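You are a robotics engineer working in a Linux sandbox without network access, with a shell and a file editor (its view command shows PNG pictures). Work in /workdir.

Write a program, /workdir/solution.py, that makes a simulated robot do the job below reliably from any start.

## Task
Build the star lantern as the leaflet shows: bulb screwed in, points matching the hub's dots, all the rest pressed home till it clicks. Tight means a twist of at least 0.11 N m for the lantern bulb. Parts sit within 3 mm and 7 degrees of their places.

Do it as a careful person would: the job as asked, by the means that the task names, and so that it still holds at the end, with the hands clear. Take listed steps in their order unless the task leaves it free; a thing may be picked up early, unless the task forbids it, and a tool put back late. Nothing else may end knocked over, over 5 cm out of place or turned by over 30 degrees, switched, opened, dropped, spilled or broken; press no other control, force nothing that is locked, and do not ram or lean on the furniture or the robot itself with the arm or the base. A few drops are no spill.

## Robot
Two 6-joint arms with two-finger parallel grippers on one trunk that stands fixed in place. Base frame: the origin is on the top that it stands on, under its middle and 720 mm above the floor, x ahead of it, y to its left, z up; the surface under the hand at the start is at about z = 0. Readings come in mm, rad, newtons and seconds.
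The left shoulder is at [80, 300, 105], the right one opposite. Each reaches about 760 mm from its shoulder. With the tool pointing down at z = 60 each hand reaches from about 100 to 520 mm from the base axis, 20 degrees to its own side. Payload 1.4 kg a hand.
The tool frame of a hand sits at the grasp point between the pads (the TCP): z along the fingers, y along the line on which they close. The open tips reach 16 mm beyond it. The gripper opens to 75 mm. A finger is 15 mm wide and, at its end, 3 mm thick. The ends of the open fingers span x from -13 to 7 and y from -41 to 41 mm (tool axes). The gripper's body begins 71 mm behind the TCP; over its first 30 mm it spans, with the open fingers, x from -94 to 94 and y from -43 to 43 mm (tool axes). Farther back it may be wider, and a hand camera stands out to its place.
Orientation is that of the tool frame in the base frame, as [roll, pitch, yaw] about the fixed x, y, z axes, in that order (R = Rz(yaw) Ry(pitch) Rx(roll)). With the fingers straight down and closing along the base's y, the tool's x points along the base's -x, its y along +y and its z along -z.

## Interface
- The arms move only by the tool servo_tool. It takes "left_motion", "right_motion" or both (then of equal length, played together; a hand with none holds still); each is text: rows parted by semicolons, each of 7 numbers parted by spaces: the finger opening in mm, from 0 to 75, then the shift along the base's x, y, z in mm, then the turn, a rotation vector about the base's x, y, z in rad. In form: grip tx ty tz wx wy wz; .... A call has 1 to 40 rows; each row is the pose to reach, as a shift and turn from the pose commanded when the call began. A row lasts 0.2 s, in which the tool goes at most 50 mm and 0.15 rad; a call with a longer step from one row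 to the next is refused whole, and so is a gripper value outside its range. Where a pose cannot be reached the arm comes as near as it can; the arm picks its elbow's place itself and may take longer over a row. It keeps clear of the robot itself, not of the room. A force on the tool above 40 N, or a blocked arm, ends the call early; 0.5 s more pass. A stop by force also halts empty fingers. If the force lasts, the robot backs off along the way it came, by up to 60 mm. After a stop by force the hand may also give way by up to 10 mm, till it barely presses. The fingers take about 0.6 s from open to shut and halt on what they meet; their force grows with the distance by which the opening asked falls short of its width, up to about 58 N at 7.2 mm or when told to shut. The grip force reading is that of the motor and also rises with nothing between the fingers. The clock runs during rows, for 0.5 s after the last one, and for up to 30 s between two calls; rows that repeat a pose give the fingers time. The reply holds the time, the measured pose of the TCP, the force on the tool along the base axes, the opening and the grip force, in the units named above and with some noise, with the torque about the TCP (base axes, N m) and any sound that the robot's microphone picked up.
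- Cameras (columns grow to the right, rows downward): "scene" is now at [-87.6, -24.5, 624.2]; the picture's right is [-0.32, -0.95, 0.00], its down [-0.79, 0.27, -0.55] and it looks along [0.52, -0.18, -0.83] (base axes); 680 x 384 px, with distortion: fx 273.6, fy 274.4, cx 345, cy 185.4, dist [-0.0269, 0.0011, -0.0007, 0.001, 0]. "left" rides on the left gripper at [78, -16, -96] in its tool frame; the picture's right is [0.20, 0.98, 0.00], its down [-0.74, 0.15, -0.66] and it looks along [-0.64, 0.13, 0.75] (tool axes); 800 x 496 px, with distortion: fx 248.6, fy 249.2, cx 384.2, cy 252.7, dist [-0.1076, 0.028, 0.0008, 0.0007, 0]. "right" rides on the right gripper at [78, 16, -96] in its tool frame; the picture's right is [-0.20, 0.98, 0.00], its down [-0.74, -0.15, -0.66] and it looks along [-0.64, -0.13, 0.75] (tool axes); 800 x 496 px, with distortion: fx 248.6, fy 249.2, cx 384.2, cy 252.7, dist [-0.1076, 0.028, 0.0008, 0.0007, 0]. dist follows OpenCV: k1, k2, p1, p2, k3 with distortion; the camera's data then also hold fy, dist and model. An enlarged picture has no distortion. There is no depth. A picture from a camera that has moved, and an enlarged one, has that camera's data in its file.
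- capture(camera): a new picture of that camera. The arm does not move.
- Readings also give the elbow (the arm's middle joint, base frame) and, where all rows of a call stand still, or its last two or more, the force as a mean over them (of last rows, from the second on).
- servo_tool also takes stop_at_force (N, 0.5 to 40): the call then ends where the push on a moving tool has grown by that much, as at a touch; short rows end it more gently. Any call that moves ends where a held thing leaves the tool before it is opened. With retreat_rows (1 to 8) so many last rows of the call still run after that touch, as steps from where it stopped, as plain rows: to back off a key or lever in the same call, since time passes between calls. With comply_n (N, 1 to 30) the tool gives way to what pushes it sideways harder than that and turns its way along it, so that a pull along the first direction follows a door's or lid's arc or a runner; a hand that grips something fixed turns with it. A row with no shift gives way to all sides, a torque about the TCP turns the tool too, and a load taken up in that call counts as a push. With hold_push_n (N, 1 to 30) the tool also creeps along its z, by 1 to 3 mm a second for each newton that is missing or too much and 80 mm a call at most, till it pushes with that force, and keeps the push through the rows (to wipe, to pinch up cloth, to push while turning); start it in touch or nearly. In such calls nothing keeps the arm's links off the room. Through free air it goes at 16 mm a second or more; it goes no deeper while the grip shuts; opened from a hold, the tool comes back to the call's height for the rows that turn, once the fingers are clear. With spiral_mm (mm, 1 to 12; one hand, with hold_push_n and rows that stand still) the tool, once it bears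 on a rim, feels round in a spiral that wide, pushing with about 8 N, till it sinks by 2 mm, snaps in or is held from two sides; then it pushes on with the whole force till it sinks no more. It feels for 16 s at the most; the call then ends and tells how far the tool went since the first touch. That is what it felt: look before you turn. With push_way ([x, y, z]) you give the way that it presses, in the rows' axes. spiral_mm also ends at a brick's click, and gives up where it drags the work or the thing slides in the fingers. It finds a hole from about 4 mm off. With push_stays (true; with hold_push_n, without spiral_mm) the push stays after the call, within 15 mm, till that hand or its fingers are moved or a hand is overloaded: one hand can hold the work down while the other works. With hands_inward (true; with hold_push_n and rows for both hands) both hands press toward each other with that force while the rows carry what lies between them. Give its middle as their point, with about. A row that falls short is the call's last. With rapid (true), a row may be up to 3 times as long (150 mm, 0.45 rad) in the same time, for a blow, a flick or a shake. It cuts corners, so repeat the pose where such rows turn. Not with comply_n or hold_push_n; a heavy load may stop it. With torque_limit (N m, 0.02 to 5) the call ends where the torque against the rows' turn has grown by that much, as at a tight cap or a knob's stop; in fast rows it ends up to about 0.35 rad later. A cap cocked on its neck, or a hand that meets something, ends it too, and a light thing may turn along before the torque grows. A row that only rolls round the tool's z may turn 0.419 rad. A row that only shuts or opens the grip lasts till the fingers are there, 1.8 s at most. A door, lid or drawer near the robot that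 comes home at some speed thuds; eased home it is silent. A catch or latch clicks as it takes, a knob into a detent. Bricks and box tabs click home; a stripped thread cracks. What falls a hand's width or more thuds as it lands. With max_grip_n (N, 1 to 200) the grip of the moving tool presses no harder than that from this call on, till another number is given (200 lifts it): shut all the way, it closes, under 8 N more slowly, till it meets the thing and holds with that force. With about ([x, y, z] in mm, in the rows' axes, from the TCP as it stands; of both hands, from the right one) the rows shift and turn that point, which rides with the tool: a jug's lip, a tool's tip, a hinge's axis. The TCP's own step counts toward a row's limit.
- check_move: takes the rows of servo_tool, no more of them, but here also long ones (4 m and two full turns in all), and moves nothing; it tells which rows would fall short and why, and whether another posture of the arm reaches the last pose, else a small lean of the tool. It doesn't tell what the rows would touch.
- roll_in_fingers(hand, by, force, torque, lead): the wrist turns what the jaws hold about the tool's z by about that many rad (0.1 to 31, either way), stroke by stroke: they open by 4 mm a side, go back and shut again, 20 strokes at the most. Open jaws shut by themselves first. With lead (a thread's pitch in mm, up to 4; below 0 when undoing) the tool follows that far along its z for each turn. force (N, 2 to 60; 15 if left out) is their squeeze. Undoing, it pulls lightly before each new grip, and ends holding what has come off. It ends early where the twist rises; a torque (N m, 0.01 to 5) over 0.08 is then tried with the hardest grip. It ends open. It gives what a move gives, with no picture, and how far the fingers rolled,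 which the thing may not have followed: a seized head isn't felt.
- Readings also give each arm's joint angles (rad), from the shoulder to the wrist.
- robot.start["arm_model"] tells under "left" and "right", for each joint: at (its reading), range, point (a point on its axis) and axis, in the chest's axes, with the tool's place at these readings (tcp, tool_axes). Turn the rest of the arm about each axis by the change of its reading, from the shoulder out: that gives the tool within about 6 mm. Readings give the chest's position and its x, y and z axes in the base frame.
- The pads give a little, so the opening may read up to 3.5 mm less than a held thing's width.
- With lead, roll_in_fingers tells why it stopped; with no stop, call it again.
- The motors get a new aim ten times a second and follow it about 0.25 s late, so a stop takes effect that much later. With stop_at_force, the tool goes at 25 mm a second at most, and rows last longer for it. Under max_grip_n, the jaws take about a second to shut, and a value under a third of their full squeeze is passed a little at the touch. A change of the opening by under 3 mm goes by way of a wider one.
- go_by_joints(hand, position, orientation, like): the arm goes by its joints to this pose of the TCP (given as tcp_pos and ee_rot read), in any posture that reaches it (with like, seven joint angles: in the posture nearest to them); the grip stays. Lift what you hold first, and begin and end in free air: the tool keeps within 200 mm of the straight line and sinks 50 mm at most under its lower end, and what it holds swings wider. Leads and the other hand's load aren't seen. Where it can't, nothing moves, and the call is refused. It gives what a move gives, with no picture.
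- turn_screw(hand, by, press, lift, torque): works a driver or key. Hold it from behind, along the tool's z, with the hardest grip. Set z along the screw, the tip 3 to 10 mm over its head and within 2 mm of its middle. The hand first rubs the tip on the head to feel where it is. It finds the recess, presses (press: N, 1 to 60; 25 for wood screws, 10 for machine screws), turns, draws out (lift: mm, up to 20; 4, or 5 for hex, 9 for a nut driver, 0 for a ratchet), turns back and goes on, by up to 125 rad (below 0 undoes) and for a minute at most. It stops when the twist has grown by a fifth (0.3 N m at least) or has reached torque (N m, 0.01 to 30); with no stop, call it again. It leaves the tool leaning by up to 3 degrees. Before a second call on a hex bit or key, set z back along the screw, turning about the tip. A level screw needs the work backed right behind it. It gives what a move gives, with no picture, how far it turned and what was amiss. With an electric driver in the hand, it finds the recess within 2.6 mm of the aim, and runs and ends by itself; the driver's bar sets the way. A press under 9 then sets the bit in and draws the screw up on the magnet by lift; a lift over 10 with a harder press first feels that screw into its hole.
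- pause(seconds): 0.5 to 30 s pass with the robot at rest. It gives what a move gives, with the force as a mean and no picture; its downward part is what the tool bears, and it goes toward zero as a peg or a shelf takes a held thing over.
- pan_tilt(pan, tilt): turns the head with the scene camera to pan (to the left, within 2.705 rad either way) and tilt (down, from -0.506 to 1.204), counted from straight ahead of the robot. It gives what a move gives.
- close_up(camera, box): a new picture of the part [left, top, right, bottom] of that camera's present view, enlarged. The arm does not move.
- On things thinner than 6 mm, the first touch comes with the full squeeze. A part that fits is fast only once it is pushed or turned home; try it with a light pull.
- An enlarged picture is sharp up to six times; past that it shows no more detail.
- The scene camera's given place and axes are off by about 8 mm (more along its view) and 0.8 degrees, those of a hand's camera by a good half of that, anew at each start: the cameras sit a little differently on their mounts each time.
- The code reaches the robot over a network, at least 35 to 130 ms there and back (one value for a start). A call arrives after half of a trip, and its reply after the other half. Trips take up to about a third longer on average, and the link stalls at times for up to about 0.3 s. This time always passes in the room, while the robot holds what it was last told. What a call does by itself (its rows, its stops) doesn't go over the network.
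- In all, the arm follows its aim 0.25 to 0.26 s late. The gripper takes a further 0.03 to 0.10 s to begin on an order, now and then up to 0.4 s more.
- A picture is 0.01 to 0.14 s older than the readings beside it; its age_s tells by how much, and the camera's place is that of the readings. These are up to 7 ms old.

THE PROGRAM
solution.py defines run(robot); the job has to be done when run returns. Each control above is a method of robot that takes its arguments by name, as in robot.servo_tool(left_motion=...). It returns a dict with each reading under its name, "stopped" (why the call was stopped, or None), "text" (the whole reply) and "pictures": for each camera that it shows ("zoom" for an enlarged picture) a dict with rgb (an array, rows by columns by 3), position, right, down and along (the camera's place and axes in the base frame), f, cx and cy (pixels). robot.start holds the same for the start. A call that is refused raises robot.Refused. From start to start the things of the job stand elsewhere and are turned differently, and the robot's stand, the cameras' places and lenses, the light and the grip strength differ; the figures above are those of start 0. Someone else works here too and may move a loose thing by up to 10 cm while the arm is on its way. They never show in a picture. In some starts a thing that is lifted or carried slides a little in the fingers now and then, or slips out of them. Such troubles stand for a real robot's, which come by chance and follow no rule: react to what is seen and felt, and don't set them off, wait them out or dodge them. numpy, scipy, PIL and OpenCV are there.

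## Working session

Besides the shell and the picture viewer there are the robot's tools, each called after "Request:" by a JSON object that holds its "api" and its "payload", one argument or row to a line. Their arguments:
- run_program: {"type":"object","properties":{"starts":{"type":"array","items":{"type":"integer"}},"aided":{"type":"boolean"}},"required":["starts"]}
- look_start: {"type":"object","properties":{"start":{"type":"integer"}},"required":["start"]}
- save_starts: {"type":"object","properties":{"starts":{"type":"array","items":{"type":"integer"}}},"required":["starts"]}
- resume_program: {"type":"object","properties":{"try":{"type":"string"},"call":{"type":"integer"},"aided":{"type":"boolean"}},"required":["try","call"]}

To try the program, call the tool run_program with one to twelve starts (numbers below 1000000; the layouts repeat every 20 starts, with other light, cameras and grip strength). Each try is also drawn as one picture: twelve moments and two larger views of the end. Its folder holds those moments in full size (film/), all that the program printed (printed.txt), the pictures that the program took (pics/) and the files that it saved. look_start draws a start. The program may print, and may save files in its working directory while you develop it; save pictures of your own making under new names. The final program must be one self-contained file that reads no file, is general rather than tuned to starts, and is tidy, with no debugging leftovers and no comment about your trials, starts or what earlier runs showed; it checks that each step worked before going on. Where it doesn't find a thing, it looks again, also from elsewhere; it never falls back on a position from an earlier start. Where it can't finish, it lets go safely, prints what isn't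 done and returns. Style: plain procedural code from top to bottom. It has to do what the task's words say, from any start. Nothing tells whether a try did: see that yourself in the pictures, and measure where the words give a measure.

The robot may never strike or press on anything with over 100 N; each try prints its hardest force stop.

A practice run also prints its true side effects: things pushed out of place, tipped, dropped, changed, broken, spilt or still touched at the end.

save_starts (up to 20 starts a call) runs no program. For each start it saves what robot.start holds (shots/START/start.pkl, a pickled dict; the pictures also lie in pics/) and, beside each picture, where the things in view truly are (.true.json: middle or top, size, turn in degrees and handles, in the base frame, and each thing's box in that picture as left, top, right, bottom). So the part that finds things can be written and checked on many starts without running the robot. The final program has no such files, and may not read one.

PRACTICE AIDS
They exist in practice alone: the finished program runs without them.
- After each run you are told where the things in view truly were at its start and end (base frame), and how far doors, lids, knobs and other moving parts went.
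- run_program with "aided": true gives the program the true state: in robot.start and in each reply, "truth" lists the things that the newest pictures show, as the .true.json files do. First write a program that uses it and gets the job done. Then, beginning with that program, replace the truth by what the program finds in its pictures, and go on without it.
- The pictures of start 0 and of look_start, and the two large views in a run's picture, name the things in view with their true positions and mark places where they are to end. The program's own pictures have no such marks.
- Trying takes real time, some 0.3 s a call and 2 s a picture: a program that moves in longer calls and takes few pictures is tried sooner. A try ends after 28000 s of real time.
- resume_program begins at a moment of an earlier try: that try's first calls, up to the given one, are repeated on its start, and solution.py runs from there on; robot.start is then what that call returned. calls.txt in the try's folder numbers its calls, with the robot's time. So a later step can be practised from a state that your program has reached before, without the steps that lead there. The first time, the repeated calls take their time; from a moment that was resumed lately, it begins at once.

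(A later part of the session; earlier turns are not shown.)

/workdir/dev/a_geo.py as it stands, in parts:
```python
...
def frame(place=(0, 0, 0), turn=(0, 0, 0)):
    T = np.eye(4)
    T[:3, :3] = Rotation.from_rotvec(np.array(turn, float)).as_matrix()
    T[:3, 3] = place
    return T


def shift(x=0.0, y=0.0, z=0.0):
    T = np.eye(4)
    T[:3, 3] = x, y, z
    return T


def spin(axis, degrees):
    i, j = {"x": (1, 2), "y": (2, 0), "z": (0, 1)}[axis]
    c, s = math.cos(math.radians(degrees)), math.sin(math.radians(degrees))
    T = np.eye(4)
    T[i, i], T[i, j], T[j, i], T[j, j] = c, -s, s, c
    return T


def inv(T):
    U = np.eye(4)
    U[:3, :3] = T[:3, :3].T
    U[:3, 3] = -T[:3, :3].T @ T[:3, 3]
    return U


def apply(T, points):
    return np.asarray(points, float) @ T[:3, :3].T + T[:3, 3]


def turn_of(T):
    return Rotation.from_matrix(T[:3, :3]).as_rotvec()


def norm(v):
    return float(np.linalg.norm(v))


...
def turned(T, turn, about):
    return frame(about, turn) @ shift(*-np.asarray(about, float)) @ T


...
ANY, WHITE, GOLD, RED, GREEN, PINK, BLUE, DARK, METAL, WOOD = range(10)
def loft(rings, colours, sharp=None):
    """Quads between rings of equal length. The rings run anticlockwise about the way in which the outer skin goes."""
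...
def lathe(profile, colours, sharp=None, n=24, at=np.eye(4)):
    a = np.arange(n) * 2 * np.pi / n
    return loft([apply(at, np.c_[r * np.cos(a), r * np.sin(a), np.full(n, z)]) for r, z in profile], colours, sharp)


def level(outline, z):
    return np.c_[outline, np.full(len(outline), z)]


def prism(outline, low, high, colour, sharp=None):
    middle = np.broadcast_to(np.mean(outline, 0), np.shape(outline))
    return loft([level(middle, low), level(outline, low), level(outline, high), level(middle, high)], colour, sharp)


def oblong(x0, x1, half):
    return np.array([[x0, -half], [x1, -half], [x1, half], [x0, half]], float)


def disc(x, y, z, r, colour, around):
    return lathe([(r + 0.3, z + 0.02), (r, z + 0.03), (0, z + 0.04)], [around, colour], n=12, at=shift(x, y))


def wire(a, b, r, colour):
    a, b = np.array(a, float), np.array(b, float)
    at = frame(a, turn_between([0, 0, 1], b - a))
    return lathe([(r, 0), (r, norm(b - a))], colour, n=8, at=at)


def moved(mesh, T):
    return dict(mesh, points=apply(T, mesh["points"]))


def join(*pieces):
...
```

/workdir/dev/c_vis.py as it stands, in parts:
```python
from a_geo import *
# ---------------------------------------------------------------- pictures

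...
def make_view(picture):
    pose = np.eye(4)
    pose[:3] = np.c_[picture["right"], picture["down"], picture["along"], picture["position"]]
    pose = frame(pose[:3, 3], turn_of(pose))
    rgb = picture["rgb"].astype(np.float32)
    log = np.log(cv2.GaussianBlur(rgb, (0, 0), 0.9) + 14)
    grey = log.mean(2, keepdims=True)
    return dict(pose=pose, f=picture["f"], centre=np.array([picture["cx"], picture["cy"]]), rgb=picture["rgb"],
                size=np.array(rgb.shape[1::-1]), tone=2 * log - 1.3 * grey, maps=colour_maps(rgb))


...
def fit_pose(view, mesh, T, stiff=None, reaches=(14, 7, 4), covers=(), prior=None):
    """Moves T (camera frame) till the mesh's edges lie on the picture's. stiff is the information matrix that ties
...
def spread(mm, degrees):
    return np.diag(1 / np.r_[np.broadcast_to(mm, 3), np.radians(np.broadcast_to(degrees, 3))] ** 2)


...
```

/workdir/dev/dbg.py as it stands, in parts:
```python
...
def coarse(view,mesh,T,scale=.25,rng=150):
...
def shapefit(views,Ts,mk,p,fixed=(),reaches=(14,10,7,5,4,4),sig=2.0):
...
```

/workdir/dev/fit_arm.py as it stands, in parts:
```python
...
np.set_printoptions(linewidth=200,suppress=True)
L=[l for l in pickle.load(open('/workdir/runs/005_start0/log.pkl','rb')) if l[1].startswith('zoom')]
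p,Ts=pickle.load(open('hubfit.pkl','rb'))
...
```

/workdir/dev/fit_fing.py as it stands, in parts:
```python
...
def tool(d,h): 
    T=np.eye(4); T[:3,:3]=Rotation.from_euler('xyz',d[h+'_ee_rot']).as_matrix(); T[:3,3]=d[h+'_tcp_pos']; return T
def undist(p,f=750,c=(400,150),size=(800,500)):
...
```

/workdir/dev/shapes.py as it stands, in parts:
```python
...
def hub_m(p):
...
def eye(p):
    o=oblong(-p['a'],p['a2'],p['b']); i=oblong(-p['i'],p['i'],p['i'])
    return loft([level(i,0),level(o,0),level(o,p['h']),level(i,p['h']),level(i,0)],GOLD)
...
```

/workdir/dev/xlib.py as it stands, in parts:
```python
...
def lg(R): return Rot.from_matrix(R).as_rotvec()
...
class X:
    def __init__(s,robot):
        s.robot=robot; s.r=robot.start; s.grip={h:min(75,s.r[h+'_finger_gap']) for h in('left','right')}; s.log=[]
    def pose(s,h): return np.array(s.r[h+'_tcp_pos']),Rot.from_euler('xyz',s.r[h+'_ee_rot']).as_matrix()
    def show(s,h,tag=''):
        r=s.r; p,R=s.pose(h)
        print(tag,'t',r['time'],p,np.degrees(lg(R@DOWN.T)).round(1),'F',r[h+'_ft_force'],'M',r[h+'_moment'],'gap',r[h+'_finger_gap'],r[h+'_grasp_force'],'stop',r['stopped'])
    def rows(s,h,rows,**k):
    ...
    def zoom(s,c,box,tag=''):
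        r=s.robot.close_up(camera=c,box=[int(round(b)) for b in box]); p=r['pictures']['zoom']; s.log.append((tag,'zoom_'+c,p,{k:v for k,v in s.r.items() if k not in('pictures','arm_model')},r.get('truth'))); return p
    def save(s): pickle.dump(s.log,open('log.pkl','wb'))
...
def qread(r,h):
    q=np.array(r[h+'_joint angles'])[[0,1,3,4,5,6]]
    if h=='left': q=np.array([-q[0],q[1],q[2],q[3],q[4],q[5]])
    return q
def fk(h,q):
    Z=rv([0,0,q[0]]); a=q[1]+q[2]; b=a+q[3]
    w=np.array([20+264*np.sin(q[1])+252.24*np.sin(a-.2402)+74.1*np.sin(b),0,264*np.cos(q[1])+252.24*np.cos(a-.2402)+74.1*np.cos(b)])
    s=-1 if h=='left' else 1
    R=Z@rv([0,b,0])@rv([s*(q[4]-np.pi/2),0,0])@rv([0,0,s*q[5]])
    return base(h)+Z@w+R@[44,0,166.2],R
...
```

Request:
{"api": "run_program", "payload": {
  "starts": [0,2,8],
  "aided": true
}}

```text
start 0: the program ran to its end; ended at 97 s after 142 calls; force stops 0; side effects: none; picture: runs/007_start0/film.png
truly, at the start (base frame, mm): red star point middle [623.0, 161.0, 13.0], turned -161.0 degrees; yellow star point middle [144.0, 110.0, 13.0], turned 43.0 degrees; yellow star point middle [451.0, 117.0, 22.0], turned 61.0 degrees; green star point middle [371.0, 329.0, 13.0], turned -138.0 degrees; green star point middle [325.0, 197.0, 22.0], turned 50.0 degrees; lantern bulb middle [436.0, -18.0, 26.0], turned 175.0 degrees; short battery middle [448.0, -325.0, 24.0], turned 150.0 degrees; short battery middle [347.0, -466.0, 24.0], turned -100.0 degrees; locking ring middle [347.0, -243.0, 19.0], turned 107.0 degrees; lantern dome middle [157.0, -464.0, 30.0], turned 166.0 degrees; tassel middle [179.0, -253.0, 9.0], turned 22.0 degrees; tassel middle [263.0, -297.0, 18.0], turned 13.0 degrees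; hanging loop middle [276.0, -430.0, 30.0], turned -90.0 degrees; lantern hub middle [377.0, -100.0, 19.0], turned -90.0 degrees; black project board middle [385.0, -100.0, 15.0], turned -90.0 degrees; star lantern leaflet middle [653.0, -410.0, 133.0], turned -90.0 degrees
truly, at the end (base frame, mm): red star point middle [623.0, 161.0, 13.0], turned -161.0 degrees; yellow star point middle [144.0, 110.0, 13.0], turned 43.0 degrees; yellow star point middle [451.0, 117.0, 22.0], turned 61.0 degrees; green star point middle [371.0, 329.0, 13.0], turned -138.0 degrees; green star point middle [325.0, 197.0, 22.0], turned 50.0 degrees; lantern bulb middle [436.0, -18.0, 26.0], turned 175.0 degrees; short battery middle [448.0, -325.0, 24.0], turned 150.0 degrees; short battery middle [347.0, -466.0, 24.0], turned -100.0 degrees; locking ring middle [347.0, -243.0, 19.0], turned 107.0 degrees; lantern dome middle [157.0, -464.0, 30.0], turned 166.0 degrees; tassel middle [179.0, -253.0, 9.0], turned 22.0 degrees; tassel middle [263.0, -297.0, 18.0], turned 13.0 degrees; hanging loop middle [276.0, -430.0, 30.0], turned -90.0 degrees; lantern hub middle [377.0, -100.0, 19.0], turned -90.0 degrees; black project board middle [385.0, -100.0, 15.0], turned -90.0 degrees; small yellow t-shirt middle [656.0, -21.0, 32.0], its own corners (two of the hem, then the upper outer ends) [[577.0, -25.0, 1.0], [649.0, -17.0, 1.0], [705.0, -119.0, 1.0], [601.0, 56.0, 1.0]], the middle of its top edge [740.0, -44.0, 5.0], 21% lying open

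start 2: the program ran to its end; ended at 92 s after 142 calls; force stops 0; side effects: none; picture: runs/007_start2/film.png
truly, at the start (base frame, mm): red star point middle [300.0, 347.0, 22.0], turned 154.0 degrees; yellow star point middle [282.0, 523.0, 22.0], turned 103.0 degrees; yellow star point middle [205.0, 252.0, 22.0], turned -92.0 degrees; green star point middle [404.0, 552.0, 17.0], turned -76.0 degrees; green star point middle [124.0, 140.0, 13.0], turned -35.0 degrees; lantern bulb middle [451.0, 224.0, 26.0], turned 91.0 degrees; short battery middle [390.0, -13.0, 24.0], turned -36.0 degrees; short battery middle [451.0, 112.0, 24.0], turned -131.0 degrees; locking ring middle [364.0, -118.0, 19.0], turned 92.0 degrees; lantern dome middle [415.0, -252.0, 36.0], turned 156.0 degrees; tassel middle [310.0, -43.0, 18.0], turned 90.0 degrees; tassel middle [136.0, -218.0, 9.0], turned -62.0 degrees; hanging loop middle [226.0, -180.0, 30.0], turned -90.0 degrees; lantern hub middle [327.0, 150.0, 19.0], turned -90.0 degrees; black project board middle [335.0, 150.0, 15.0], turned -90.0 degrees; small yellow t-shirt middle [606.0, 229.0, 32.0], its own corners (two of the hem, then the upper outer ends) [[527.0, 225.0, 1.0], [599.0, 233.0, 1.0], [655.0, 131.0, 1.0], [551.0, 306.0, 1.0]], the middle of its top edge [690.0, 206.0, 5.0], 21% lying open
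truly, at the end (base frame, mm): red star point middle [300.0, 347.0, 22.0], turned 154.0 degrees; yellow star point middle [282.0, 523.0, 22.0], turned 103.0 degrees; yellow star point middle [205.0, 252.0, 22.0], turned -92.0 degrees; green star point middle [404.0, 552.0, 17.0], turned -76.0 degrees; green star point middle [124.0, 140.0, 13.0], turned -35.0 degrees; lantern bulb middle [451.0, 224.0, 26.0], turned 91.0 degrees; short battery middle [390.0, -13.0, 24.0], turned -36.0 degrees; short battery middle [451.0, 112.0, 24.0], turned -131.0 degrees; locking ring middle [364.0, -118.0, 19.0], turned 92.0 degrees; lantern dome middle [415.0, -252.0, 36.0], turned 156.0 degrees; tassel middle [310.0, -43.0, 18.0], turned 90.0 degrees; tassel middle [136.0, -218.0, 9.0], turned -62.0 degrees; hanging loop middle [226.0, -180.0, 30.0], turned -90.0 degrees; lantern hub middle [327.0, 150.0, 19.0], turned -90.0 degrees; black project board middle [335.0, 150.0, 15.0], turned -90.0 degrees; star lantern leaflet middle [609.0, -164.0, 133.0], turned -90.0 degrees

start 8: the program ran to its end; ended at 87 s after 142 calls; force stops 0; side effects: none; picture: runs/007_start8/film.png
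truly, at the start (base frame, mm): red star point middle [415.0, -77.0, 22.0], turned 9.0 degrees; yellow star point middle [422.0, 161.0, 22.0], turned 26.0 degrees; yellow star point middle [131.0, -107.0, 22.0], turned -135.0 degrees; green star point middle [225.0, 172.0, 22.0], turned 169.0 degrees; green star point middle [114.0, 27.0, 20.0], turned -119.0 degrees; lantern bulb middle [295.0, -623.0, 17.0], turned -131.0 degrees; short battery middle [266.0, -343.0, 24.0], turned 159.0 degrees; locking ring middle [321.0, -445.0, 19.0], turned 81.0 degrees; lantern dome middle [179.0, -600.0, 36.0], turned 88.0 degrees; tassel middle [123.0, -447.0, 18.0], turned -27.0 degrees; tassel middle [177.0, -344.0, 18.0], turned 130.0 degrees; hanging loop middle [176.0, -530.0, 30.0], turned -90.0 degrees; lantern hub middle [277.0, -200.0, 19.0], turned -90.0 degrees; black project board middle [285.0, -200.0, 15.0], turned -90.0 degrees; small yellow t-shirt middle [556.0, -121.0, 32.0], its own corners (two of the hem, then the upper outer ends) [[477.0, -125.0, 1.0], [549.0, -117.0, 1.0], [605.0, -219.0, 1.0], [501.0, -44.0, 1.0]], the middle of its top edge [640.0, -144.0, 5.0], 21% lying open; star lantern leaflet middle [553.0, -510.0, 133.0], turned -90.0 degrees
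truly, at the end (base frame, mm): red star point middle [415.0, -77.0, 22.0], turned 9.0 degrees; yellow star point middle [422.0, 161.0, 22.0], turned 26.0 degrees; yellow star point middle [131.0, -107.0, 22.0], turned -135.0 degrees; green star point middle [225.0, 172.0, 22.0], turned 169.0 degrees; green star point middle [114.0, 27.0, 20.0], turned -119.0 degrees; lantern bulb middle [295.0, -623.0, 17.0], turned -131.0 degrees; short battery middle [234.0, -464.0, 24.0], turned 155.0 degrees; short battery middle [266.0, -343.0, 24.0], turned 159.0 degrees; locking ring middle [321.0, -445.0, 19.0], turned 81.0 degrees; lantern dome middle [179.0, -600.0, 36.0], turned 88.0 degrees; tassel middle [123.0, -447.0, 18.0], turned -27.0 degrees; tassel middle [177.0, -344.0, 18.0], turned 130.0 degrees; hanging loop middle [176.0, -530.0, 30.0], turned -90.0 degrees; lantern hub middle [277.0, -200.0, 19.0], turned -90.0 degrees; black project board middle [285.0, -200.0, 15.0], turned -90.0 degrees; small yellow t-shirt middle [556.0, -121.0, 32.0], its own corners (two of the hem, then the upper outer ends) [[477.0, -125.0, 1.0], [549.0, -117.0, 1.0], [605.0, -219.0, 1.0], [501.0, -44.0, 1.0]], the middle of its top edge [640.0, -144.0, 5.0], 21% lying open
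```

```bash
cd /workdir/dev; cat > ana_fric.py <<'E'
from dbg import *; from shapes import *; from xlib import fk,qread; import pickle
np.set_printoptions(linewidth=220,suppress=True)
hp=pickle.load(open('hubfit.pkl','rb'))[0]; m=hub_m(hp)
for s,hub in((0,(383,-100)),(2,(333,150)),(8,(283,-200))):
    rec=pickle.load(open(f'/workdir/runs/007_start{s}/fric.pkl','rb')); h=rec[0][3]
    QC=np.array([r[0] for r in rec]); Q1=np.array([qread(r[1],h) for r in rec]); Q=np.array([qread(r[2],h) for r in rec])
    lag=(QC-Q)*1000; dq=np.diff(Q,axis=0,prepend=Q[:1])*1000
    print('start',s,'settle rms',((Q-Q1)*1000)[:30].std(0).round(2))
    mid=np.zeros(6)
    for j in range(6):
        u=lag[:30][dq[:30,j]>2,j]; d=lag[:30][dq[:30,j]<-2,j]; mid[j]=(u.mean()+d.mean())/2
        print('  j',j,'half %.1f sd up %.1f dn %.1f'%((u.mean()-d.mean())/2,u.std(),d.std()),end=';')
    print()
    if s==0:
        for j in range(6): print('  creep',j,(lag[30:,j]-mid[j]).round(0).astype(int))
    L=pickle.load(open(f'/workdir/runs/007_start{s}/log.pkl','rb')); E=[];I=[]; W=None
    for l in L:
        v=make_view(l[2])
        if W is None:
            best=None
            for r in ([0,0,0],[4,0,0],[-4,0,0],[0,4,0],[0,-4,0],[0,0,4],[0,0,-4]):
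                T,_=coarse(v,m,inv(v['pose'])@frame([*hub,9],np.radians(r))); T,q,_=fit_pose(v,m,T,spread(10,2),(30,24,14,7))
                if best is None or q>best[0]: best=q,T
            W=v['pose']@best[1]
        T,_=coarse(v,m,inv(v['pose'])@W); T,q,_=fit_pose(v,m,T,spread(10,2),(20,14,7,4,4))
        # true tool vs FK(q)
        p,R=fk(h,Q[l[0]]);F=np.eye(4);F[:3,:3]=R;F[:3,3]=p
        C=W@inv(v['pose']@T); E.append(np.r_[apply(C,p)-p,turn_of(C)*1000]); I.append(l[0])
    E=np.array(E); I=np.array(I)
    q=Q[0];p,R=fk(h,q); J=np.array([np.r_[fk(h,q+e)[0]-p,Rotation.from_matrix(fk(h,q+e)[1]@R.T).as_rotvec()*1000]/1e-4/1000 for e in np.eye(6)*1e-4]).T
    EJ=np.linalg.solve(J,E.T).T
    print('  true-read sd',E.std(0).round(2),'in joints',EJ.std(0).round(1))
    sg=np.sign(lag[I]-mid); k=I<30
    A=np.c_[sg[k],np.ones(k.sum())]; c=np.linalg.lstsq(A,EJ[k],rcond=None)[0]; print('  backlash',np.diag(c[:6]).round(2),'resid mm',(E[k]-A@c@J.T).std(0).round(2))
E
python3 ana_fric.py
```

```text
start 0 settle rms [0. 0. 0. 0. 0. 0.]
  j 0 half 4.5 sd up 3.6 dn 3.3;  j 1 half 15.0 sd up 6.3 dn 9.6;  j 2 half 4.7 sd up 9.9 dn 8.5;  j 3 half 5.3 sd up 5.3 dn 4.7;  j 4 half 7.5 sd up 4.8 dn 7.3;  j 5 half 5.0 sd up 3.0 dn 3.3;
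  creep 0 [-5 -1  0  2  3  5  4  4  5  6  5  5  4  6  7  9  7  9  6  8  3  0  1 -3 -2 -4 -5 -5 -4 -6 -4 -6 -3 -5 -6 -3 -4 -4 -5 -4]
  creep 1 [-19   4   6   7   9  10  12  13  15  17  18  19  21  20  22  23  16  15  17  18  11 -13 -12 -12 -13 -17 -16 -16  -9 -11 -12 -14 -13 -15 -16 -13 -14 -16 -15 -17]
  creep 2 [  7 -16 -17 -19 -18 -13 -14 -16 -15  -7  -8 -10 -11 -11 -12 -14  -6  -3  -2  -4   0  25   7   8  10  11  13   9  -3  -2   0   1   5   6   8   5   7   7   9  10]
  creep 3 [ -2  11  13  14  16  10  12  13  15   9   9   6   8   8  10  11   4   3   5   6   2 -12  -6  -8  -9 -11 -10 -12  -3  -5  -7  -9  -5  -7  -8  -5  -4  -8  -7  -9]
  creep 4 [ -5   4   5   7   8   7   8  10  11   7   8   9  10  10  11  13   9  11  12  14   9  -1  -2  -3  -5  -6  -8  -9  -9 -10 -12 -13 -13 -14 -16 -10 -12 -13 -15 -11]
  creep 5 [ -1   3   4   8   7   9  10  12  13   3   4   4   3   5   6   8   8   8   7   9   8   0  -1  -3  -4  -6  -7  -9  -8 -10  -8 -10  -4  -6  -7  -5  -6  -7  -8  -6]
  true-read sd [0.66 1.11 0.63 2.23 1.3  2.72] in joints [3.1 1.6 3.5 2.5 1.9 1. ]
  backlash [-1.91  0.31 -0.5  -1.02 -1.71 -0.64] resid mm [0.4  0.76 0.23 1.4  0.83 1.68]
start 2 settle rms [0. 0. 0. 0. 0. 0.]
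  j 0 half 3.6 sd up 2.3 dn 1.9;  j 1 half 13.5 sd up 2.9 dn 6.6;  j 2 half 6.9 sd up 4.2 dn 4.2;  j 3 half 9.5 sd up 2.6 dn 3.4;  j 4 half 5.7 sd up 3.9 dn 6.8;  j 5 half 4.6 sd up 2.8 dn 2.3;
  true-read sd [0.65 0.97 0.36 2.17 2.25 3.29] in joints [2.9 1.1 0.9 2.1 1.7 1.1]
  backlash [-2.22 -0.95  0.21 -2.57 -1.5  -1.02] resid mm [0.28 0.37 0.2  0.66 1.07 1.82]
start 8 settle rms [0. 0. 0. 0. 0. 0.]
  j 0 half 3.3 sd up 3.3 dn 2.7;  j 1 half 9.3 sd up 4.8 dn 3.6;  j 2 half 8.3 sd up 6.1 dn 3.9;  j 3 half 8.2 sd up 3.8 dn 3.3;  j 4 half 7.6 sd up 6.0 dn 1.5;  j 5 half 4.1 sd up 3.1 dn 3.6;
  true-read sd [0.54 0.75 0.23 2.32 2.1  2.63] in joints [2.9 1.2 1.5 1.8 2.  1. ]
  backlash [-2.06 -0.45 -0.71 -1.26 -1.41 -0.28] resid mm [0.33 0.44 0.19 0.95 1.49 1.92]
```

```bash
cd /workdir/dev
python3 - <<'E'
from dbg import *; from xlib import fk,qread; import pickle
np.set_printoptions(linewidth=220,suppress=True)
for s in (0,2,8):
    rec=pickle.load(open(f'/workdir/runs/007_start{s}/fric.pkl','rb')); h=rec[0][3]
    QC=np.array([r[0] for r in rec]); Q=np.array([qread(r[1],h) for r in rec]); lag=QC-Q
    q=Q[0];p,R=fk(h,q); J=np.array([np.r_[(fk(h,q+e)[0]-p)/1000,Rotation.from_matrix(fk(h,q+e)[1]@R.T).as_rotvec()]/1e-4 for e in np.eye(6)*1e-4]).T
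    tau=np.array([J.T@np.r_[r[1][h+'_ft_force'],r[1][h+'_moment']] for r in rec])
    o=[]
    for j in range(6):
        c=np.polyfit(lag[:,j],tau[:,j],1); o.append((round(c[0],1),round(float(np.std(tau[:,j]-np.polyval(c,lag[:,j]))),3),round(float(tau[:,j].std()),3)))
    print(s,[tuple(map(float,x)) for x in o])
    r2=[r for r in rec if r[2]['time']!=r[1]['time']]
    print(' settle',np.array([np.subtract(r[2][h+'_tcp_pos'],r[1][h+'_tcp_pos']) for r in r2]).std(0).round(2))
from shapes import *
L=pickle.load(open('/workdir/runs/005_start0/log.pkl','rb'))
hp,Ts=pickle.load(open('hubfit.pkl','rb')); Z=[l for l in L if l[1].startswith('zoom')]
def pins(p): return join(*[lathe([(p['r'],0),(p['r'],p['z1']),(p['r2'],p['z']),(0,p['z'])],WOOD,[2],12,spin('z',72*k)@shift(p['x'],s*p['y'])) for k in range(5) for s in(-1,1)])
V=[make_view(l[2]) for l in Z]
import dbg; sp=dbg.spread; dbg.spread=lambda a,b: sp(.02,.01)
p,_=shapefit(V,Ts,pins,dict(r=3.2,z1=5,r2=2.3,z=6,x=53.3,y=33.5),reaches=(14,10,7,5,4))
E
```

```text
0 [(-29.0, 0.213, 0.261), (12.2, 0.58, 0.609), (-66.7, 1.249, 1.429), (51.2, 1.055, 1.136), (3.4, 0.141, 0.145), (-17.5, 0.114, 0.159)]
 settle [0.12 0.2  0.11]
2 [(-45.1, 0.205, 0.274), (16.2, 0.384, 0.441), (-109.6, 1.055, 1.413), (43.0, 0.916, 1.005), (-9.9, 0.11, 0.132), (-12.5, 0.077, 0.102)]
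 settle [0.23 0.1  0.11]
8 [(-27.2, 0.167, 0.204), (16.9, 0.318, 0.372), (-91.8, 0.81, 1.242), (32.2, 0.738, 0.784), (5.6, 0.139, 0.147), (-11.1, 0.077, 0.109)]
 settle [0.15 0.07 0.1 ]
r=3.11(0.02) z1=3.77(0.07) r2=2.10(0.02) z=4.83(0.04) x=53.51(0.02) y=32.00(0.02) Q [0.58 0.68 0.58 0.69 0.66 0.7  0.65 0.7  0.67 0.64 0.65 0.63]
```

```bash
cd /workdir/dev; cat > b_kit.py <<'E'
from a_geo import *
# ---------------------------------------------------------------- the kit
# The hub's frame lies under its middle on the board, x toward the red side. A point's frame lies under the middle of
# its broad end, x toward its tip. A tassel's and the loop's lie under the square hole, x away from the star.

BOARD_TOP = 9.0
SIDE_COLOURS = (RED, GOLD, GREEN, GREEN, GOLD)


def hub_mesh():
    corners = np.radians(36 + 72 * np.arange(5))
    pieces = [prism(61.8 * np.c_[np.cos(corners), np.sin(corners)], 0.7, 5, WHITE),
              lathe([(32, 5), (32, 19.6), (29, 19.6), (29, 5)], WHITE, n=32),
              lathe([(7, 5), (7, 18.3), (5.7, 18.3), (5.7, 5)], METAL, n=16)]
    for s in (-1, 1):
        pieces.append(lathe([(8.7, 5), (8.7, 14.9), (6.3, 14.9), (6.3, 5)], WHITE, n=20, at=shift(y=18.5 * s)))
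        for k, colour in enumerate(SIDE_COLOURS):
            pieces.append(moved(disc(45, 22.5 * s, 5.3, 3.55, colour, WHITE), spin("z", 72 * k)))
            pieces.append(lathe([(3, 5), (3, 11.9), (2, 12.8), (0, 12.8)], WHITE, [2], 10, spin("z", 72 * k) @ shift(41.5, 8 * s)))
    return join(*pieces)


def point_mesh(colour):
    rim = np.array([[0, -27], [14, -27], [74, -5], [74, 5], [14, 27], [0, 27]], float)
    apex, ridge = [14, 0, 25], [54, 0, 16]
    roof = loft([level(np.array([rim[0], rim[1], ridge[:2], rim[4], rim[5]]), 15.5), np.tile([14, 0, 24.5], (5, 1))], colour)
    roof["crease"][:] = False
    pieces = [prism(rim, 0.2, 15.5, colour, [1]), prism(oblong(-17.3, 0, 16), 5.3, 10.8, colour), roof]
    pieces += [disc(-9.3, y, 10.8, 3.3, DARK, colour) for y in (-8, 8)]
    pieces += [wire([*rim[k], 15.6], [*rim[k - 1], 15.6], 1, GOLD) for k in range(6)]
    pieces += [wire([*rim[k], 15.6], apex, 1, GOLD) for k in (0, 1, 4, 5)] + [wire(apex, ridge, 1, GOLD)]
    if colour != GOLD:
        pieces.append(prism(oblong(61.45, 66.55, 2.55), 15.5, 21.9, GOLD, [2]))
    return join(*pieces)


def eye_mesh():
    outer, inner = oblong(-6.85, 6.85, 6.85), oblong(-2.8, 2.8, 2.8)
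    between = (outer + inner) / 2
    return loft([level(between, 0.4), level(outer, 0.4), level(outer, 9.5), level(inner, 9.5), level(inner, 0.4),
                 level(between, 0.4)], GOLD)


TASSEL_AXIS = shift(z=-4.3) @ spin("y", 90)


def tassel_mesh():
    body = [(0, 14), (4, 14), (6.9, 16), (6.9, 23.3), (6.2, 23.3), (6.2, 26.8), (6, 26.8), (9.8, 37.9), (12.4, 65), (0, 65)]
    return join(eye_mesh(), prism(oblong(6.85, 17.8, 1.85), 1.2, 4.2, GOLD, []),
                lathe(body, [PINK] * 3 + [GOLD] * 3 + [PINK] * 3, [3, 6, 8], 16, TASSEL_AXIS))


def loop_mesh():
    hoop = [(10, 0.8), (12.1, 0.8), (12.1, 3.7), (8.4, 3.7), (8.4, 0.8), (10, 0.8)]
    return join(eye_mesh(), lathe(hoop, GOLD, at=shift(17.5)))


def finger_mesh(gap):
    """Both fingers in the tool's frame, up to where they meet the gripper's body."""
    pieces = []
    for s in (1, -1):
        rings = []
        for z, back, front, thick, inset in ((-58, -75, 8.5, 27, 3), (-40, -51, 8.4, 16.9, 1.6), (-12, -26.5, 7.6, 6.3, 0),
                                             (15, -6.2, 7, 2.2, 0), (16, -4.2, 5, 1.9, 0)):
            y = gap / 2 + inset
            section = np.array([[back, y], [front, y], [front, gap / 2 + thick], [back, y + 1.5]]) * [1, s]
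            rings.append(level(section[::s], z))
        pieces.append(loft(rings + [np.tile(rings[-1].mean(0), (4, 1))], DARK))
        pieces[-1]["crease"][:] = False
    return join(*pieces)


def board_mesh():
    """The board with the pins round the hub, the cups, the posts and the loop's stand, in the hub's frame."""
    pieces = [prism(oblong(-158, 162, 380), -BOARD_TOP, 0, DARK)]
    for k in range(5):
        pieces += [lathe([(3.1, 0), (3.1, 4.8), (0, 4.8)], WOOD, n=8, at=spin("z", 72 * k) @ shift(53.5, y)) for y in (-32, 32)]
    pieces += [lathe([(11, 0), (11, 12), (0, 12)], WOOD, n=12, at=shift(112, y)) for y in (-180, -240, -300)]
    pieces += [moved(prism(oblong(-6, 6, 6), 0, 21, WOOD), shift(-118, y)) for y in (-200, -265)]
    pieces += [moved(prism(oblong(-6, 6, 6), 0, 16, WOOD), shift(-118, -330)),
               moved(prism(oblong(-4, 4, 10), 0, 16, WOOD), shift(-92, -330))]
    return join(*pieces)


HUB, BOARD = hub_mesh(), board_mesh()
MESH = {
    "hub": HUB,
    "bulb": lathe([(0, 0), (2.9, 0), (5, 1.7), (5, 10), (6, 10), (9, 12), (9, 26), (7.5, 31), (4, 34), (0, 34)],
                  [METAL] * 3 + [WHITE] * 6, [3, 8]),
    "battery": lathe([(0, 0.4), (6, 0.4), (6, 19.3), (6, 28), (2.2, 28), (2.2, 29.4), (0, 29.4)], [BLUE] * 2 + [METAL] * 4, [2, 3]),
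    "red point": point_mesh(RED),
    "yellow point": point_mesh(GOLD),
    "green point": point_mesh(GREEN),
    "ring": lathe([(40, 0.6), (49.2, 0.6), (49.2, 2.4), (35.6, 2.4), (35.6, 19.4), (32.2, 19.4), (32.2, 0.6), (40, 0.6)],
                  GOLD, [2, 4, 5], 32),
    "dome": join(lathe([(0, 0), (39, 0), (39, 27.2), (36.9, 33.6), (27, 40), (16, 44), (0, 45)], WHITE, [], 32),
                 lathe([(8.7, 43), (8.7, 55.4), (4.7, 59.5), (0, 59.5)], RED, [], 16)),
    "tassel": tassel_mesh(),
    "loop": loop_mesh(),
}
MIDDLE = {kind: (mesh["points"].min(0) + mesh["points"].max(0)) / 2 for kind, mesh in MESH.items()}
RADIUS = {kind: np.linalg.norm(mesh["points"] - MIDDLE[kind], axis=1).max() for kind, mesh in MESH.items()}
ROUND = ("bulb", "battery", "ring", "dome")


def point_seat(side):
    return spin("z", 72 * side) @ shift(50.8)


# The leaflet's steps in their order, each with its seat in the hub's frame.
STEPS = [("bulb", shift(z=9)), ("battery", shift(0, -18.5, 5)), ("battery", shift(0, 18.5, 5)),
         ("red point", point_seat(0)), ("yellow point", point_seat(1)), ("yellow point", point_seat(4)),
         ("green point", point_seat(2)), ("green point", point_seat(3)), ("ring", shift(z=11)), ("dome", shift(z=14)),
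         ("tassel", point_seat(2) @ shift(64, 0, 16)), ("tassel", point_seat(3) @ shift(64, 0, 16)),
         ("loop", point_seat(0) @ shift(64, 0, 16))]


def resting(kind, attitude):
    """The pose of a part that lies so turned on the level z = 0, with its middle over the origin."""
    x, y, _ = apply(attitude, MIDDLE[kind])
    return shift(-x, -y, -apply(attitude, MESH[kind]["points"])[:, 2].min()) @ attitude


def ways_to_lie(kind):
    """The poses in which a part may be found, every 20 degrees round."""
    if kind == "tassel":
        attitudes = [spin("y", 8) @ spin("x", roll) for roll in (0, 70, -70, 180)] + [spin("y", 90)]
    elif kind in ("bulb", "battery"):
        attitudes = [np.eye(4), spin("y", 90)]
    else:
        attitudes = [np.eye(4)]
    return [resting(kind, spin("z", yaw) @ attitude) for attitude in attitudes
            for yaw in (range(0, 360, 20) if kind not in ROUND or attitude[2, 2] < 0.5 else [0])]


E
cat > d_arm.py <<'E'
from b_kit import *
from c_vis import *
# ---------------------------------------------------------------- the arms

HANDS = ("left", "right")
MIRROR = {"left": -1, "right": 1}
LOWEST = np.array([-2.0, -1.0, 0.55, -1.535, 0.3, -2.059])
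HIGHEST = np.array([2.0, 2.059, 3.0, 1.535, 2.84, 2.059])
UPPER_ARM, FOREARM, WRIST_LINK, ELBOW_BEND = 264.0, 252.24, 74.1, 0.2402
WRIST_TO_TOOL = np.array([44.0, 0.0, 166.2])
FRICTION_LAG = np.array([4.0, 13.0, 8.0, 8.0, 7.5, 5.0]) * 1e-3
DOWN = np.diag([-1.0, 1.0, -1.0, 1.0])


def shoulder(hand):
    return np.array([60.0, -300.0 * MIRROR[hand], 105.1])


def tool_at(hand, q):
    pitch = q[1] + q[2] + q[3]
    bends = np.array([q[1], q[1] + q[2] - ELBOW_BEND, pitch])
    links = np.array([UPPER_ARM, FOREARM, WRIST_LINK])
    q = np.degrees(q)
    return (shift(*shoulder(hand)) @ spin("z", q[0]) @ shift(20 + links @ np.sin(bends), 0, links @ np.cos(bends)) @
            spin("y", math.degrees(pitch)) @ spin("x", MIRROR[hand] * (q[4] - 90)) @ spin("z", MIRROR[hand] * q[5]) @
            shift(*WRIST_TO_TOOL))


def joints_for(hand, T):
    """The joint angles that put the tool at T, or None beyond the arm's length."""
    x, y, z = T[:3, 3] - T[:3, :3] @ WRIST_TO_TOOL - shoulder(hand)
    swing = math.atan2(y, x)
    M = spin("z", -math.degrees(swing)) @ T
    pitch = math.atan2(M[0, 2], M[2, 2]) % (2 * math.pi)
    out, up = math.hypot(x, y) - 20 - WRIST_LINK * math.sin(pitch), z - WRIST_LINK * math.cos(pitch)
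    cosine = (out * out + up * up - UPPER_ARM ** 2 - FOREARM ** 2) / (2 * UPPER_ARM * FOREARM)
    if abs(cosine) > 1:
        return None
    elbow = math.acos(cosine)
    lift = math.atan2(out, up) - math.atan2(FOREARM * math.sin(elbow), UPPER_ARM + FOREARM * math.cos(elbow))
    return np.array([swing, lift, elbow + ELBOW_BEND, pitch - lift - elbow - ELBOW_BEND,
                     math.pi / 2 - MIRROR[hand] * math.asin(np.clip(M[1, 2], -1, 1)), MIRROR[hand] * math.atan2(M[1, 0], M[1, 1])])


def joint_room(q):
    return -1.0 if q is None else float(min((q - LOWEST).min(), (HIGHEST - q).min()))


def jacobian(hand, q, point):
    """How a point that rides with the tool (tool's frame) shifts, and the tool turns, per rad of each joint."""
    T = tool_at(hand, q)
    columns = []
    for step in np.eye(6) * 1e-5:
        U = tool_at(hand, q + step)
        W = U[:3, :3] @ T[:3, :3].T
        columns.append(np.r_[apply(U, point) - apply(T, point), W[2, 1], W[0, 2], W[1, 0]] / 1e-5)
    return np.array(columns).T


# ---------------------------------------------------------------- calibration
# One vector holds what differs from the readings: for each arm its joints' offsets, their sag under weight and its
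# camera's seat; the scene camera's seat; and the hub's x, y and yaw. Every sight of the hub refines it.

OFFSET = {"left": slice(0, 6), "right": slice(16, 22)}
SAG = {"left": slice(6, 10), "right": slice(22, 26)}
SEAT = {"left": slice(10, 16), "right": slice(26, 32), "scene": slice(32, 38)}
HUB_PLACE = slice(38, 41)


def first_doubts():
    arm = np.r_[np.radians([1.5, 2, 2, 3, 3, 3]), np.radians([1, 1, 1.5, 1.5]), 5, 5, 6, np.radians([0.5] * 3)]
    return np.diag(np.r_[arm, arm, 6, 6, 10, np.radians([0.7] * 3), 30, 30, 0.1] ** 2)


def joint_errors(hand, q, cal):
    forearm = math.sin(q[1] + q[2] - ELBOW_BEND)
    pitch = math.sin(q[1] + q[2] + q[3])
    levers = np.array([math.sin(q[1]) + 0.7 * forearm + 0.3 * pitch, forearm + 0.4 * pitch, pitch, math.cos(q[4])])
    return cal[OFFSET[hand]] + np.r_[0, cal[SAG[hand]] * levers * [1, 1, 1, -1], 0]


def true_tool(hand, q, cal):
    return tool_at(hand, q + joint_errors(hand, q, cal))


def true_joints(hand, T, cal):
    """The readings at which the tool truly is at T."""
    q = joints_for(hand, T)
    return None if q is None else q - joint_errors(hand, q - cal[OFFSET[hand]], cal)


def hub_pose(cal):
    x, y, yaw = cal[HUB_PLACE]
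    return shift(x, y, BOARD_TOP) @ spin("z", math.degrees(yaw))


def camera_pose(view, cal):
    seat = frame(cal[SEAT[view["camera"]]][:3], cal[SEAT[view["camera"]]][3:])
    if view["camera"] == "scene":
        return view["given"] @ seat
    return true_tool(view["camera"], view["joints"], cal) @ view["mount"] @ seat


def learn(job, view, expected, seen, known, play):
    """Refines the calibration by a pose that was seen in a view. expected gives that pose for a calibration, known is
    the picture's information, and play tells whether the joints' backlash lies in between."""
    def miss(cal):
        off = inv(seen) @ expected(cal)
        return np.r_[off[:3, 3], turn_of(off)]

    cal = job["cal"]
    for _ in range(2):
        here = miss(cal)
        J = np.array([(miss(cal + step) - here) / 1e-5 for step in np.eye(len(cal)) * 1e-5]).T
        noise = np.linalg.inv(known + spread(50, 30)) + np.linalg.inv(spread(0.3, 0.1))
        if play:
            noise += J[:, OFFSET[view["camera"]]] @ J[:, OFFSET[view["camera"]]].T * 0.003 ** 2
        gain = job["doubts"] @ J.T @ np.linalg.inv(J @ job["doubts"] @ J.T + noise)
        cal = job["cal"] - gain @ (here + J @ (job["cal"] - cal))
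    job["cal"], job["doubts"] = cal, job["doubts"] - gain @ J @ job["doubts"]
    view["pose"] = camera_pose(view, cal)


def learn_from_hub(job, view, seen, known):
    learn(job, view, lambda cal: inv(camera_pose(view, cal)) @ hub_pose(cal), seen, known, view["camera"] != "scene")


# ---------------------------------------------------------------- moving

def read_pose(reading, hand):
    T = shift(*reading[hand + "_tcp_pos"])
    T[:3, :3] = Rotation.from_euler("xyz", reading[hand + "_ee_rot"]).as_matrix()
    return T


def joints(job, hand):
    return joints_for(hand, read_pose(job["reading"], hand))


def tool(job, hand):
    return true_tool(hand, joints(job, hand), job["cal"])


def gap(job, hand):
    return job["reading"][hand + "_finger_gap"]


def take_reading(job, reading):
    job["reading"] = reading
    job["clicks"] += "click" in reading["text"].split("head pan")[0].lower().replace("clicks", "click")
    dbg_reading(job, reading)
    return reading


def play_rows(job, hand, aims, grip=None, **options):
    """Commands a row of joint aims. The commanded pose is kept as its lead over the readings."""
    arm = job[hand]
    grips = np.broadcast_to(np.clip(arm["grip"] if grip is None else grip, 0, 75), len(aims))
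    before = joints(job, hand)
    origin = tool_at(hand, before + arm["lead"])
    rows = []
    for aim, opening in zip(aims, grips):
        T = tool_at(hand, aim)
        rows.append(" ".join("%.4f" % v for v in (opening, *(T[:3, 3] - origin[:3, 3]), *turn_of(T @ inv(origin)))))
    reading = take_reading(job, job["robot"].servo_tool(**{hand + "_motion": ";".join(rows)}, **options))
    arm["grip"] = float(grips[-1])
    arm["lead"] = np.zeros(6) if reading["stopped"] else aims[-1] - joints(job, hand)
    return reading


def glide(job, hand, path, grip=None, mm=45.0, rad=0.13, ease=True, **options):
    """Moves through free air along a path of joint angles, each joint led by what its friction holds it back."""
    arm = job[hand]
    start = joints(job, hand)
    fine = np.vstack([np.linspace(a, b, 2 + int(np.abs(b - a).max() / 0.02))[1:] for a, b in zip([start, *path], path)])
    leads, lead, last = [], arm["lead"], start
    for q in fine:
        lead = np.where(np.abs(q - last) > 2e-4 + 0.04 * np.abs(q - last).max(), np.sign(q - last) * FRICTION_LAG, lead)
        leads.append(lead)
        last = q
    aims = np.vstack([start + arm["lead"], fine + leads])
    poses = np.array([tool_at(hand, q) for q in aims])
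    turns = np.arccos(np.clip((np.einsum("ijk,ijk->i", poses[1:, :3, :3], poses[:-1, :3, :3]) - 1) / 2, -1, 1))
    clock = np.r_[0, np.cumsum(np.maximum(np.linalg.norm(np.diff(poses[:, :3, 3], axis=0), axis=1) / mm, turns / rad) + 1e-9)]
    ticks = np.linspace(0, clock[-1], 1 + math.ceil(clock[-1]))[1:]
    if ease and clock[-1] > 0.5:
        ticks = np.r_[ticks[:-1], clock[-1] - 0.25 * ticks[0], clock[-1]]
    rows = np.array([np.interp(ticks, clock, aims[:, j]) for j in range(6)]).T
    for piece in np.array_split(rows, math.ceil(len(rows) * max(rad / 2.8, 1 / 40))):
        if play_rows(job, hand, piece, grip, **options)["stopped"]:
            return False
    went = joints(job, hand) - start
    trust = np.where(np.abs(went) > 0.06, 0.6, 0.2 * (np.abs(went) > 0.003))
    arm["lead"] = np.clip(arm["lead"] + trust * (leads[-1] - arm["lead"]), -2.5 * FRICTION_LAG, 2.5 * FRICTION_LAG)
    return True


def line_to(job, hand, T):
    """Joint angles along the straight way from the tool's true pose to T; None if the arm can't follow it."""
    now = tool(job, hand)
    way, turn = T[:3, 3] - now[:3, 3], turn_of(T @ inv(now))
    path = [true_joints(hand, shift(*way * k) @ turned(now, turn * k, now[:3, 3]), job["cal"])
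            for k in np.linspace(0, 1, 2 + int(norm(way) / 15 + norm(turn) / 0.1))[1:]]
    return None if any(q is None for q in path) else [np.clip(q, LOWEST + 0.02, HIGHEST - 0.02) for q in path]


def set_grip(job, hand, opening, rows=1, **options):
    return play_rows(job, hand, [joints(job, hand) + job[hand]["lead"]] * rows, opening, **options)


# ---------------------------------------------------------------- looking

def given_pose(picture):
    pose = np.eye(4)
    pose[:3] = np.c_[picture["right"], picture["down"], picture["along"], picture["position"]]
    return frame(pose[:3, 3], turn_of(pose))


def camera_now(job, camera):
    """A view without a picture: where the camera is at present."""
    view = dict(camera=camera, given=job["scene_pose"])
    if camera != "scene":
        view.update(joints=joints(job, camera), mount=job[camera]["mount"])
    view["pose"] = camera_pose(view, job["cal"])
    return view


def look(job, camera, points, margin):
    """An enlarged view that holds the points (base frame) with a margin in mm; None if they are out of sight."""
    lens = job["robot"].start["pictures"][camera]
    view = camera_now(job, camera)
    local = apply(inv(view["pose"]), np.reshape(points, (-1, 3)))
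    local = local[local[:, 2] > 15]
    if not len(local):
        return None
    flat = local[:, :2] / local[:, 2:]
    flat = np.vstack([flat + s * margin / local[:, 2:] for s in (-1, 1)])
    r2 = np.minimum((flat ** 2).sum(1, keepdims=True), 3)
    place = flat * (1 + lens["dist"][0] * r2 + lens["dist"][1] * r2 ** 2) * lens["f"] + [lens["cx"], lens["cy"]]
    size = np.array(lens["rgb"].shape[1::-1])
    low, high = np.maximum(place.min(0), 0), np.minimum(place.max(0), size)
    if (high - low < 8).any():
        return None
    half = np.maximum(high - low, size / 6) / 2
    middle = np.clip((low + high) / 2, half, size - half)
    box = [int(v) for v in (*np.ceil(middle - half), *np.floor(middle + half))]
    picture = job["robot"].close_up(camera=camera, box=box)["pictures"]["zoom"]
    if camera == "scene":
        job["scene_pose"] = view["given"] = given_pose(picture)
    view.update(make_view(picture), pose=camera_pose(view, job["cal"]))
    dbg_view(job, view, picture)
    return view


E
python3 - <<'E'
s=open('c_vis.py').read()
a=s.index("    pose = np.eye(4)\n    pose[:3] = np.c_[picture"); b=s.index("    rgb = picture[\"rgb\"].astype")
s=s[:a]+s[b:]
s=s.replace('return dict(pose=pose, f=picture["f"]','return dict(f=picture["f"]')
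open('c_vis.py','w').write(s)
E
grep -n "def make_view" -A8 c_vis.py
cat > e5.py <<'E'
def run(robot):
    x=X(robot)
    def park(sw):
        rows={}
        for h,s in(('left',1),('right',-1)):
            q0=qread(x.r,h); q1=np.array([s*sw,-0.25,1.75,1.35,np.pi/2,0]); p0,R0=x.pose(h); L=[]
            for k in np.linspace(0,1,17)[1:]:
                q=q0+(q1-q0)*np.array([max(0,k*1.3-.3),min(1,2*k),min(1,2*k),min(1,2*k),k,k]); p,R=fk(h,q); L.append(' '.join('%.4f'%v for v in [75,*(p-p0),*lg(R@R0.T)]))
            rows[h+'_motion']=';'.join(L)
        x.r=robot.servo_tool(**rows); x.show('right')
    for sw,tiles in((1.2,[(180,-230),(180,0),(180,230),(430,-460),(450,-160),(450,160),(430,460)]),(0,[(130,-520),(380,-600),(380,600),(130,520)])):
        park(sw)
        for cx,cy in tiles:
            d=np.array([cx+85,cy,-625.]); x.r=robot.pan_tilt(pan=float(np.arctan2(cy,cx+85)),tilt=float(min(1.2,np.arctan2(625,np.hypot(d[0],d[1])))))
            p=robot.start['pictures']['scene']; w=p['f']*290/np.linalg.norm(d)
            x.zoom('scene',[p['cx']-w,p['cy']-w*.566,p['cx']+w,p['cy']+w*.566],(sw,cx,cy))
    x.save()
E
cat xlib.py e5.py > ../solution.py
```

```text
30:def make_view(picture):
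31-    rgb = picture["rgb"].astype(np.float32)
32-    log = np.log(cv2.GaussianBlur(rgb, (0, 0), 0.9) + 14)
33-    grey = log.mean(2, keepdims=True)
34-    return dict(f=picture["f"], centre=np.array([picture["cx"], picture["cy"]]), rgb=picture["rgb"],
35-                size=np.array(rgb.shape[1::-1]), tone=2 * log - 1.3 * grey, maps=colour_maps(rgb))
36-
37-
38-def pixels(view, points):
```

Request:
{"api": "run_program", "payload": {
  "starts": [12]
}}

```text
start 12: the program ran to its end; ended at 27 s after 24 calls; force stops 0; side effects: none; picture: runs/008_start12/film.png
truly, at the start (base frame, mm): red star point middle [328.0, -41.0, 22.0], turned -81.0 degrees; yellow star point middle [457.0, -36.0, 22.0], turned 134.0 degrees; yellow star point middle [235.0, 131.0, 22.0], turned -32.0 degrees; green star point middle [406.0, 206.0, 17.0], turned 44.0 degrees; green star point middle [155.0, -130.0, 13.0], turned -132.0 degrees; lantern bulb middle [520.0, -202.0, 26.0], turned 69.0 degrees; short battery middle [283.0, -364.0, 24.0], turned 57.0 degrees; short battery middle [292.0, -619.0, 15.0], turned 151.0 degrees; locking ring middle [394.0, -631.0, 10.0], turned -57.0 degrees; lantern dome middle [72.0, -478.0, 30.0], turned -116.0 degrees; tassel middle [382.0, -404.0, 18.0], turned 83.0 degrees; tassel middle [176.0, -331.0, 9.0], turned -140.0 degrees; hanging loop middle [276.0, -530.0, 30.0], turned -90.0 degrees; lantern hub middle [377.0, -200.0, 19.0], turned -90.0 degrees; black project board middle [385.0, -200.0, 15.0], turned -90.0 degrees; small yellow t-shirt middle [656.0, -121.0, 32.0], its own corners (two of the hem, then the upper outer ends) [[577.0, -125.0, 1.0], [649.0, -117.0, 1.0], [705.0, -219.0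, 1.0], [601.0, -44.0, 1.0]], the middle of its top edge [740.0, -144.0, 5.0], 21% lying open
truly, at the end (base frame, mm): red star point middle [328.0, -41.0, 22.0], turned -81.0 degrees; yellow star point middle [457.0, -36.0, 22.0], turned 134.0 degrees; yellow star point middle [235.0, 131.0, 22.0], turned -32.0 degrees; green star point middle [406.0, 206.0, 17.0], turned 44.0 degrees; lantern bulb middle [520.0, -202.0, 26.0], turned 69.0 degrees; short battery middle [283.0, -364.0, 24.0], turned 57.0 degrees; short battery middle [292.0, -619.0, 15.0], turned 151.0 degrees; locking ring middle [394.0, -631.0, 10.0], turned -57.0 degrees; tassel middle [382.0, -404.0, 18.0], turned 83.0 degrees; hanging loop middle [276.0, -530.0, 30.0], turned -90.0 degrees; lantern hub middle [377.0, -200.0, 19.0], turned -90.0 degrees; black project board middle [385.0, -200.0, 15.0], turned -90.0 degrees; star lantern leaflet middle [653.0, -510.0, 133.0], turned -90.0 degrees
 t 3.8 [ 141.9 -504.1  194.6] [ -9.8 -14.4 -68.3] F [1.0, -0.2, -1.6] M [-0.09, 0.02, -0.09] gap 74.9 0.1 stop None
 t 19.4 [ 279.9 -305.6  195.5] [  0.2 -16.6  -0.1] F [1.7, -2.1, 2.9] M [0.06, -0.03, -0.01] gap 74.9 0.0 stop None
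```

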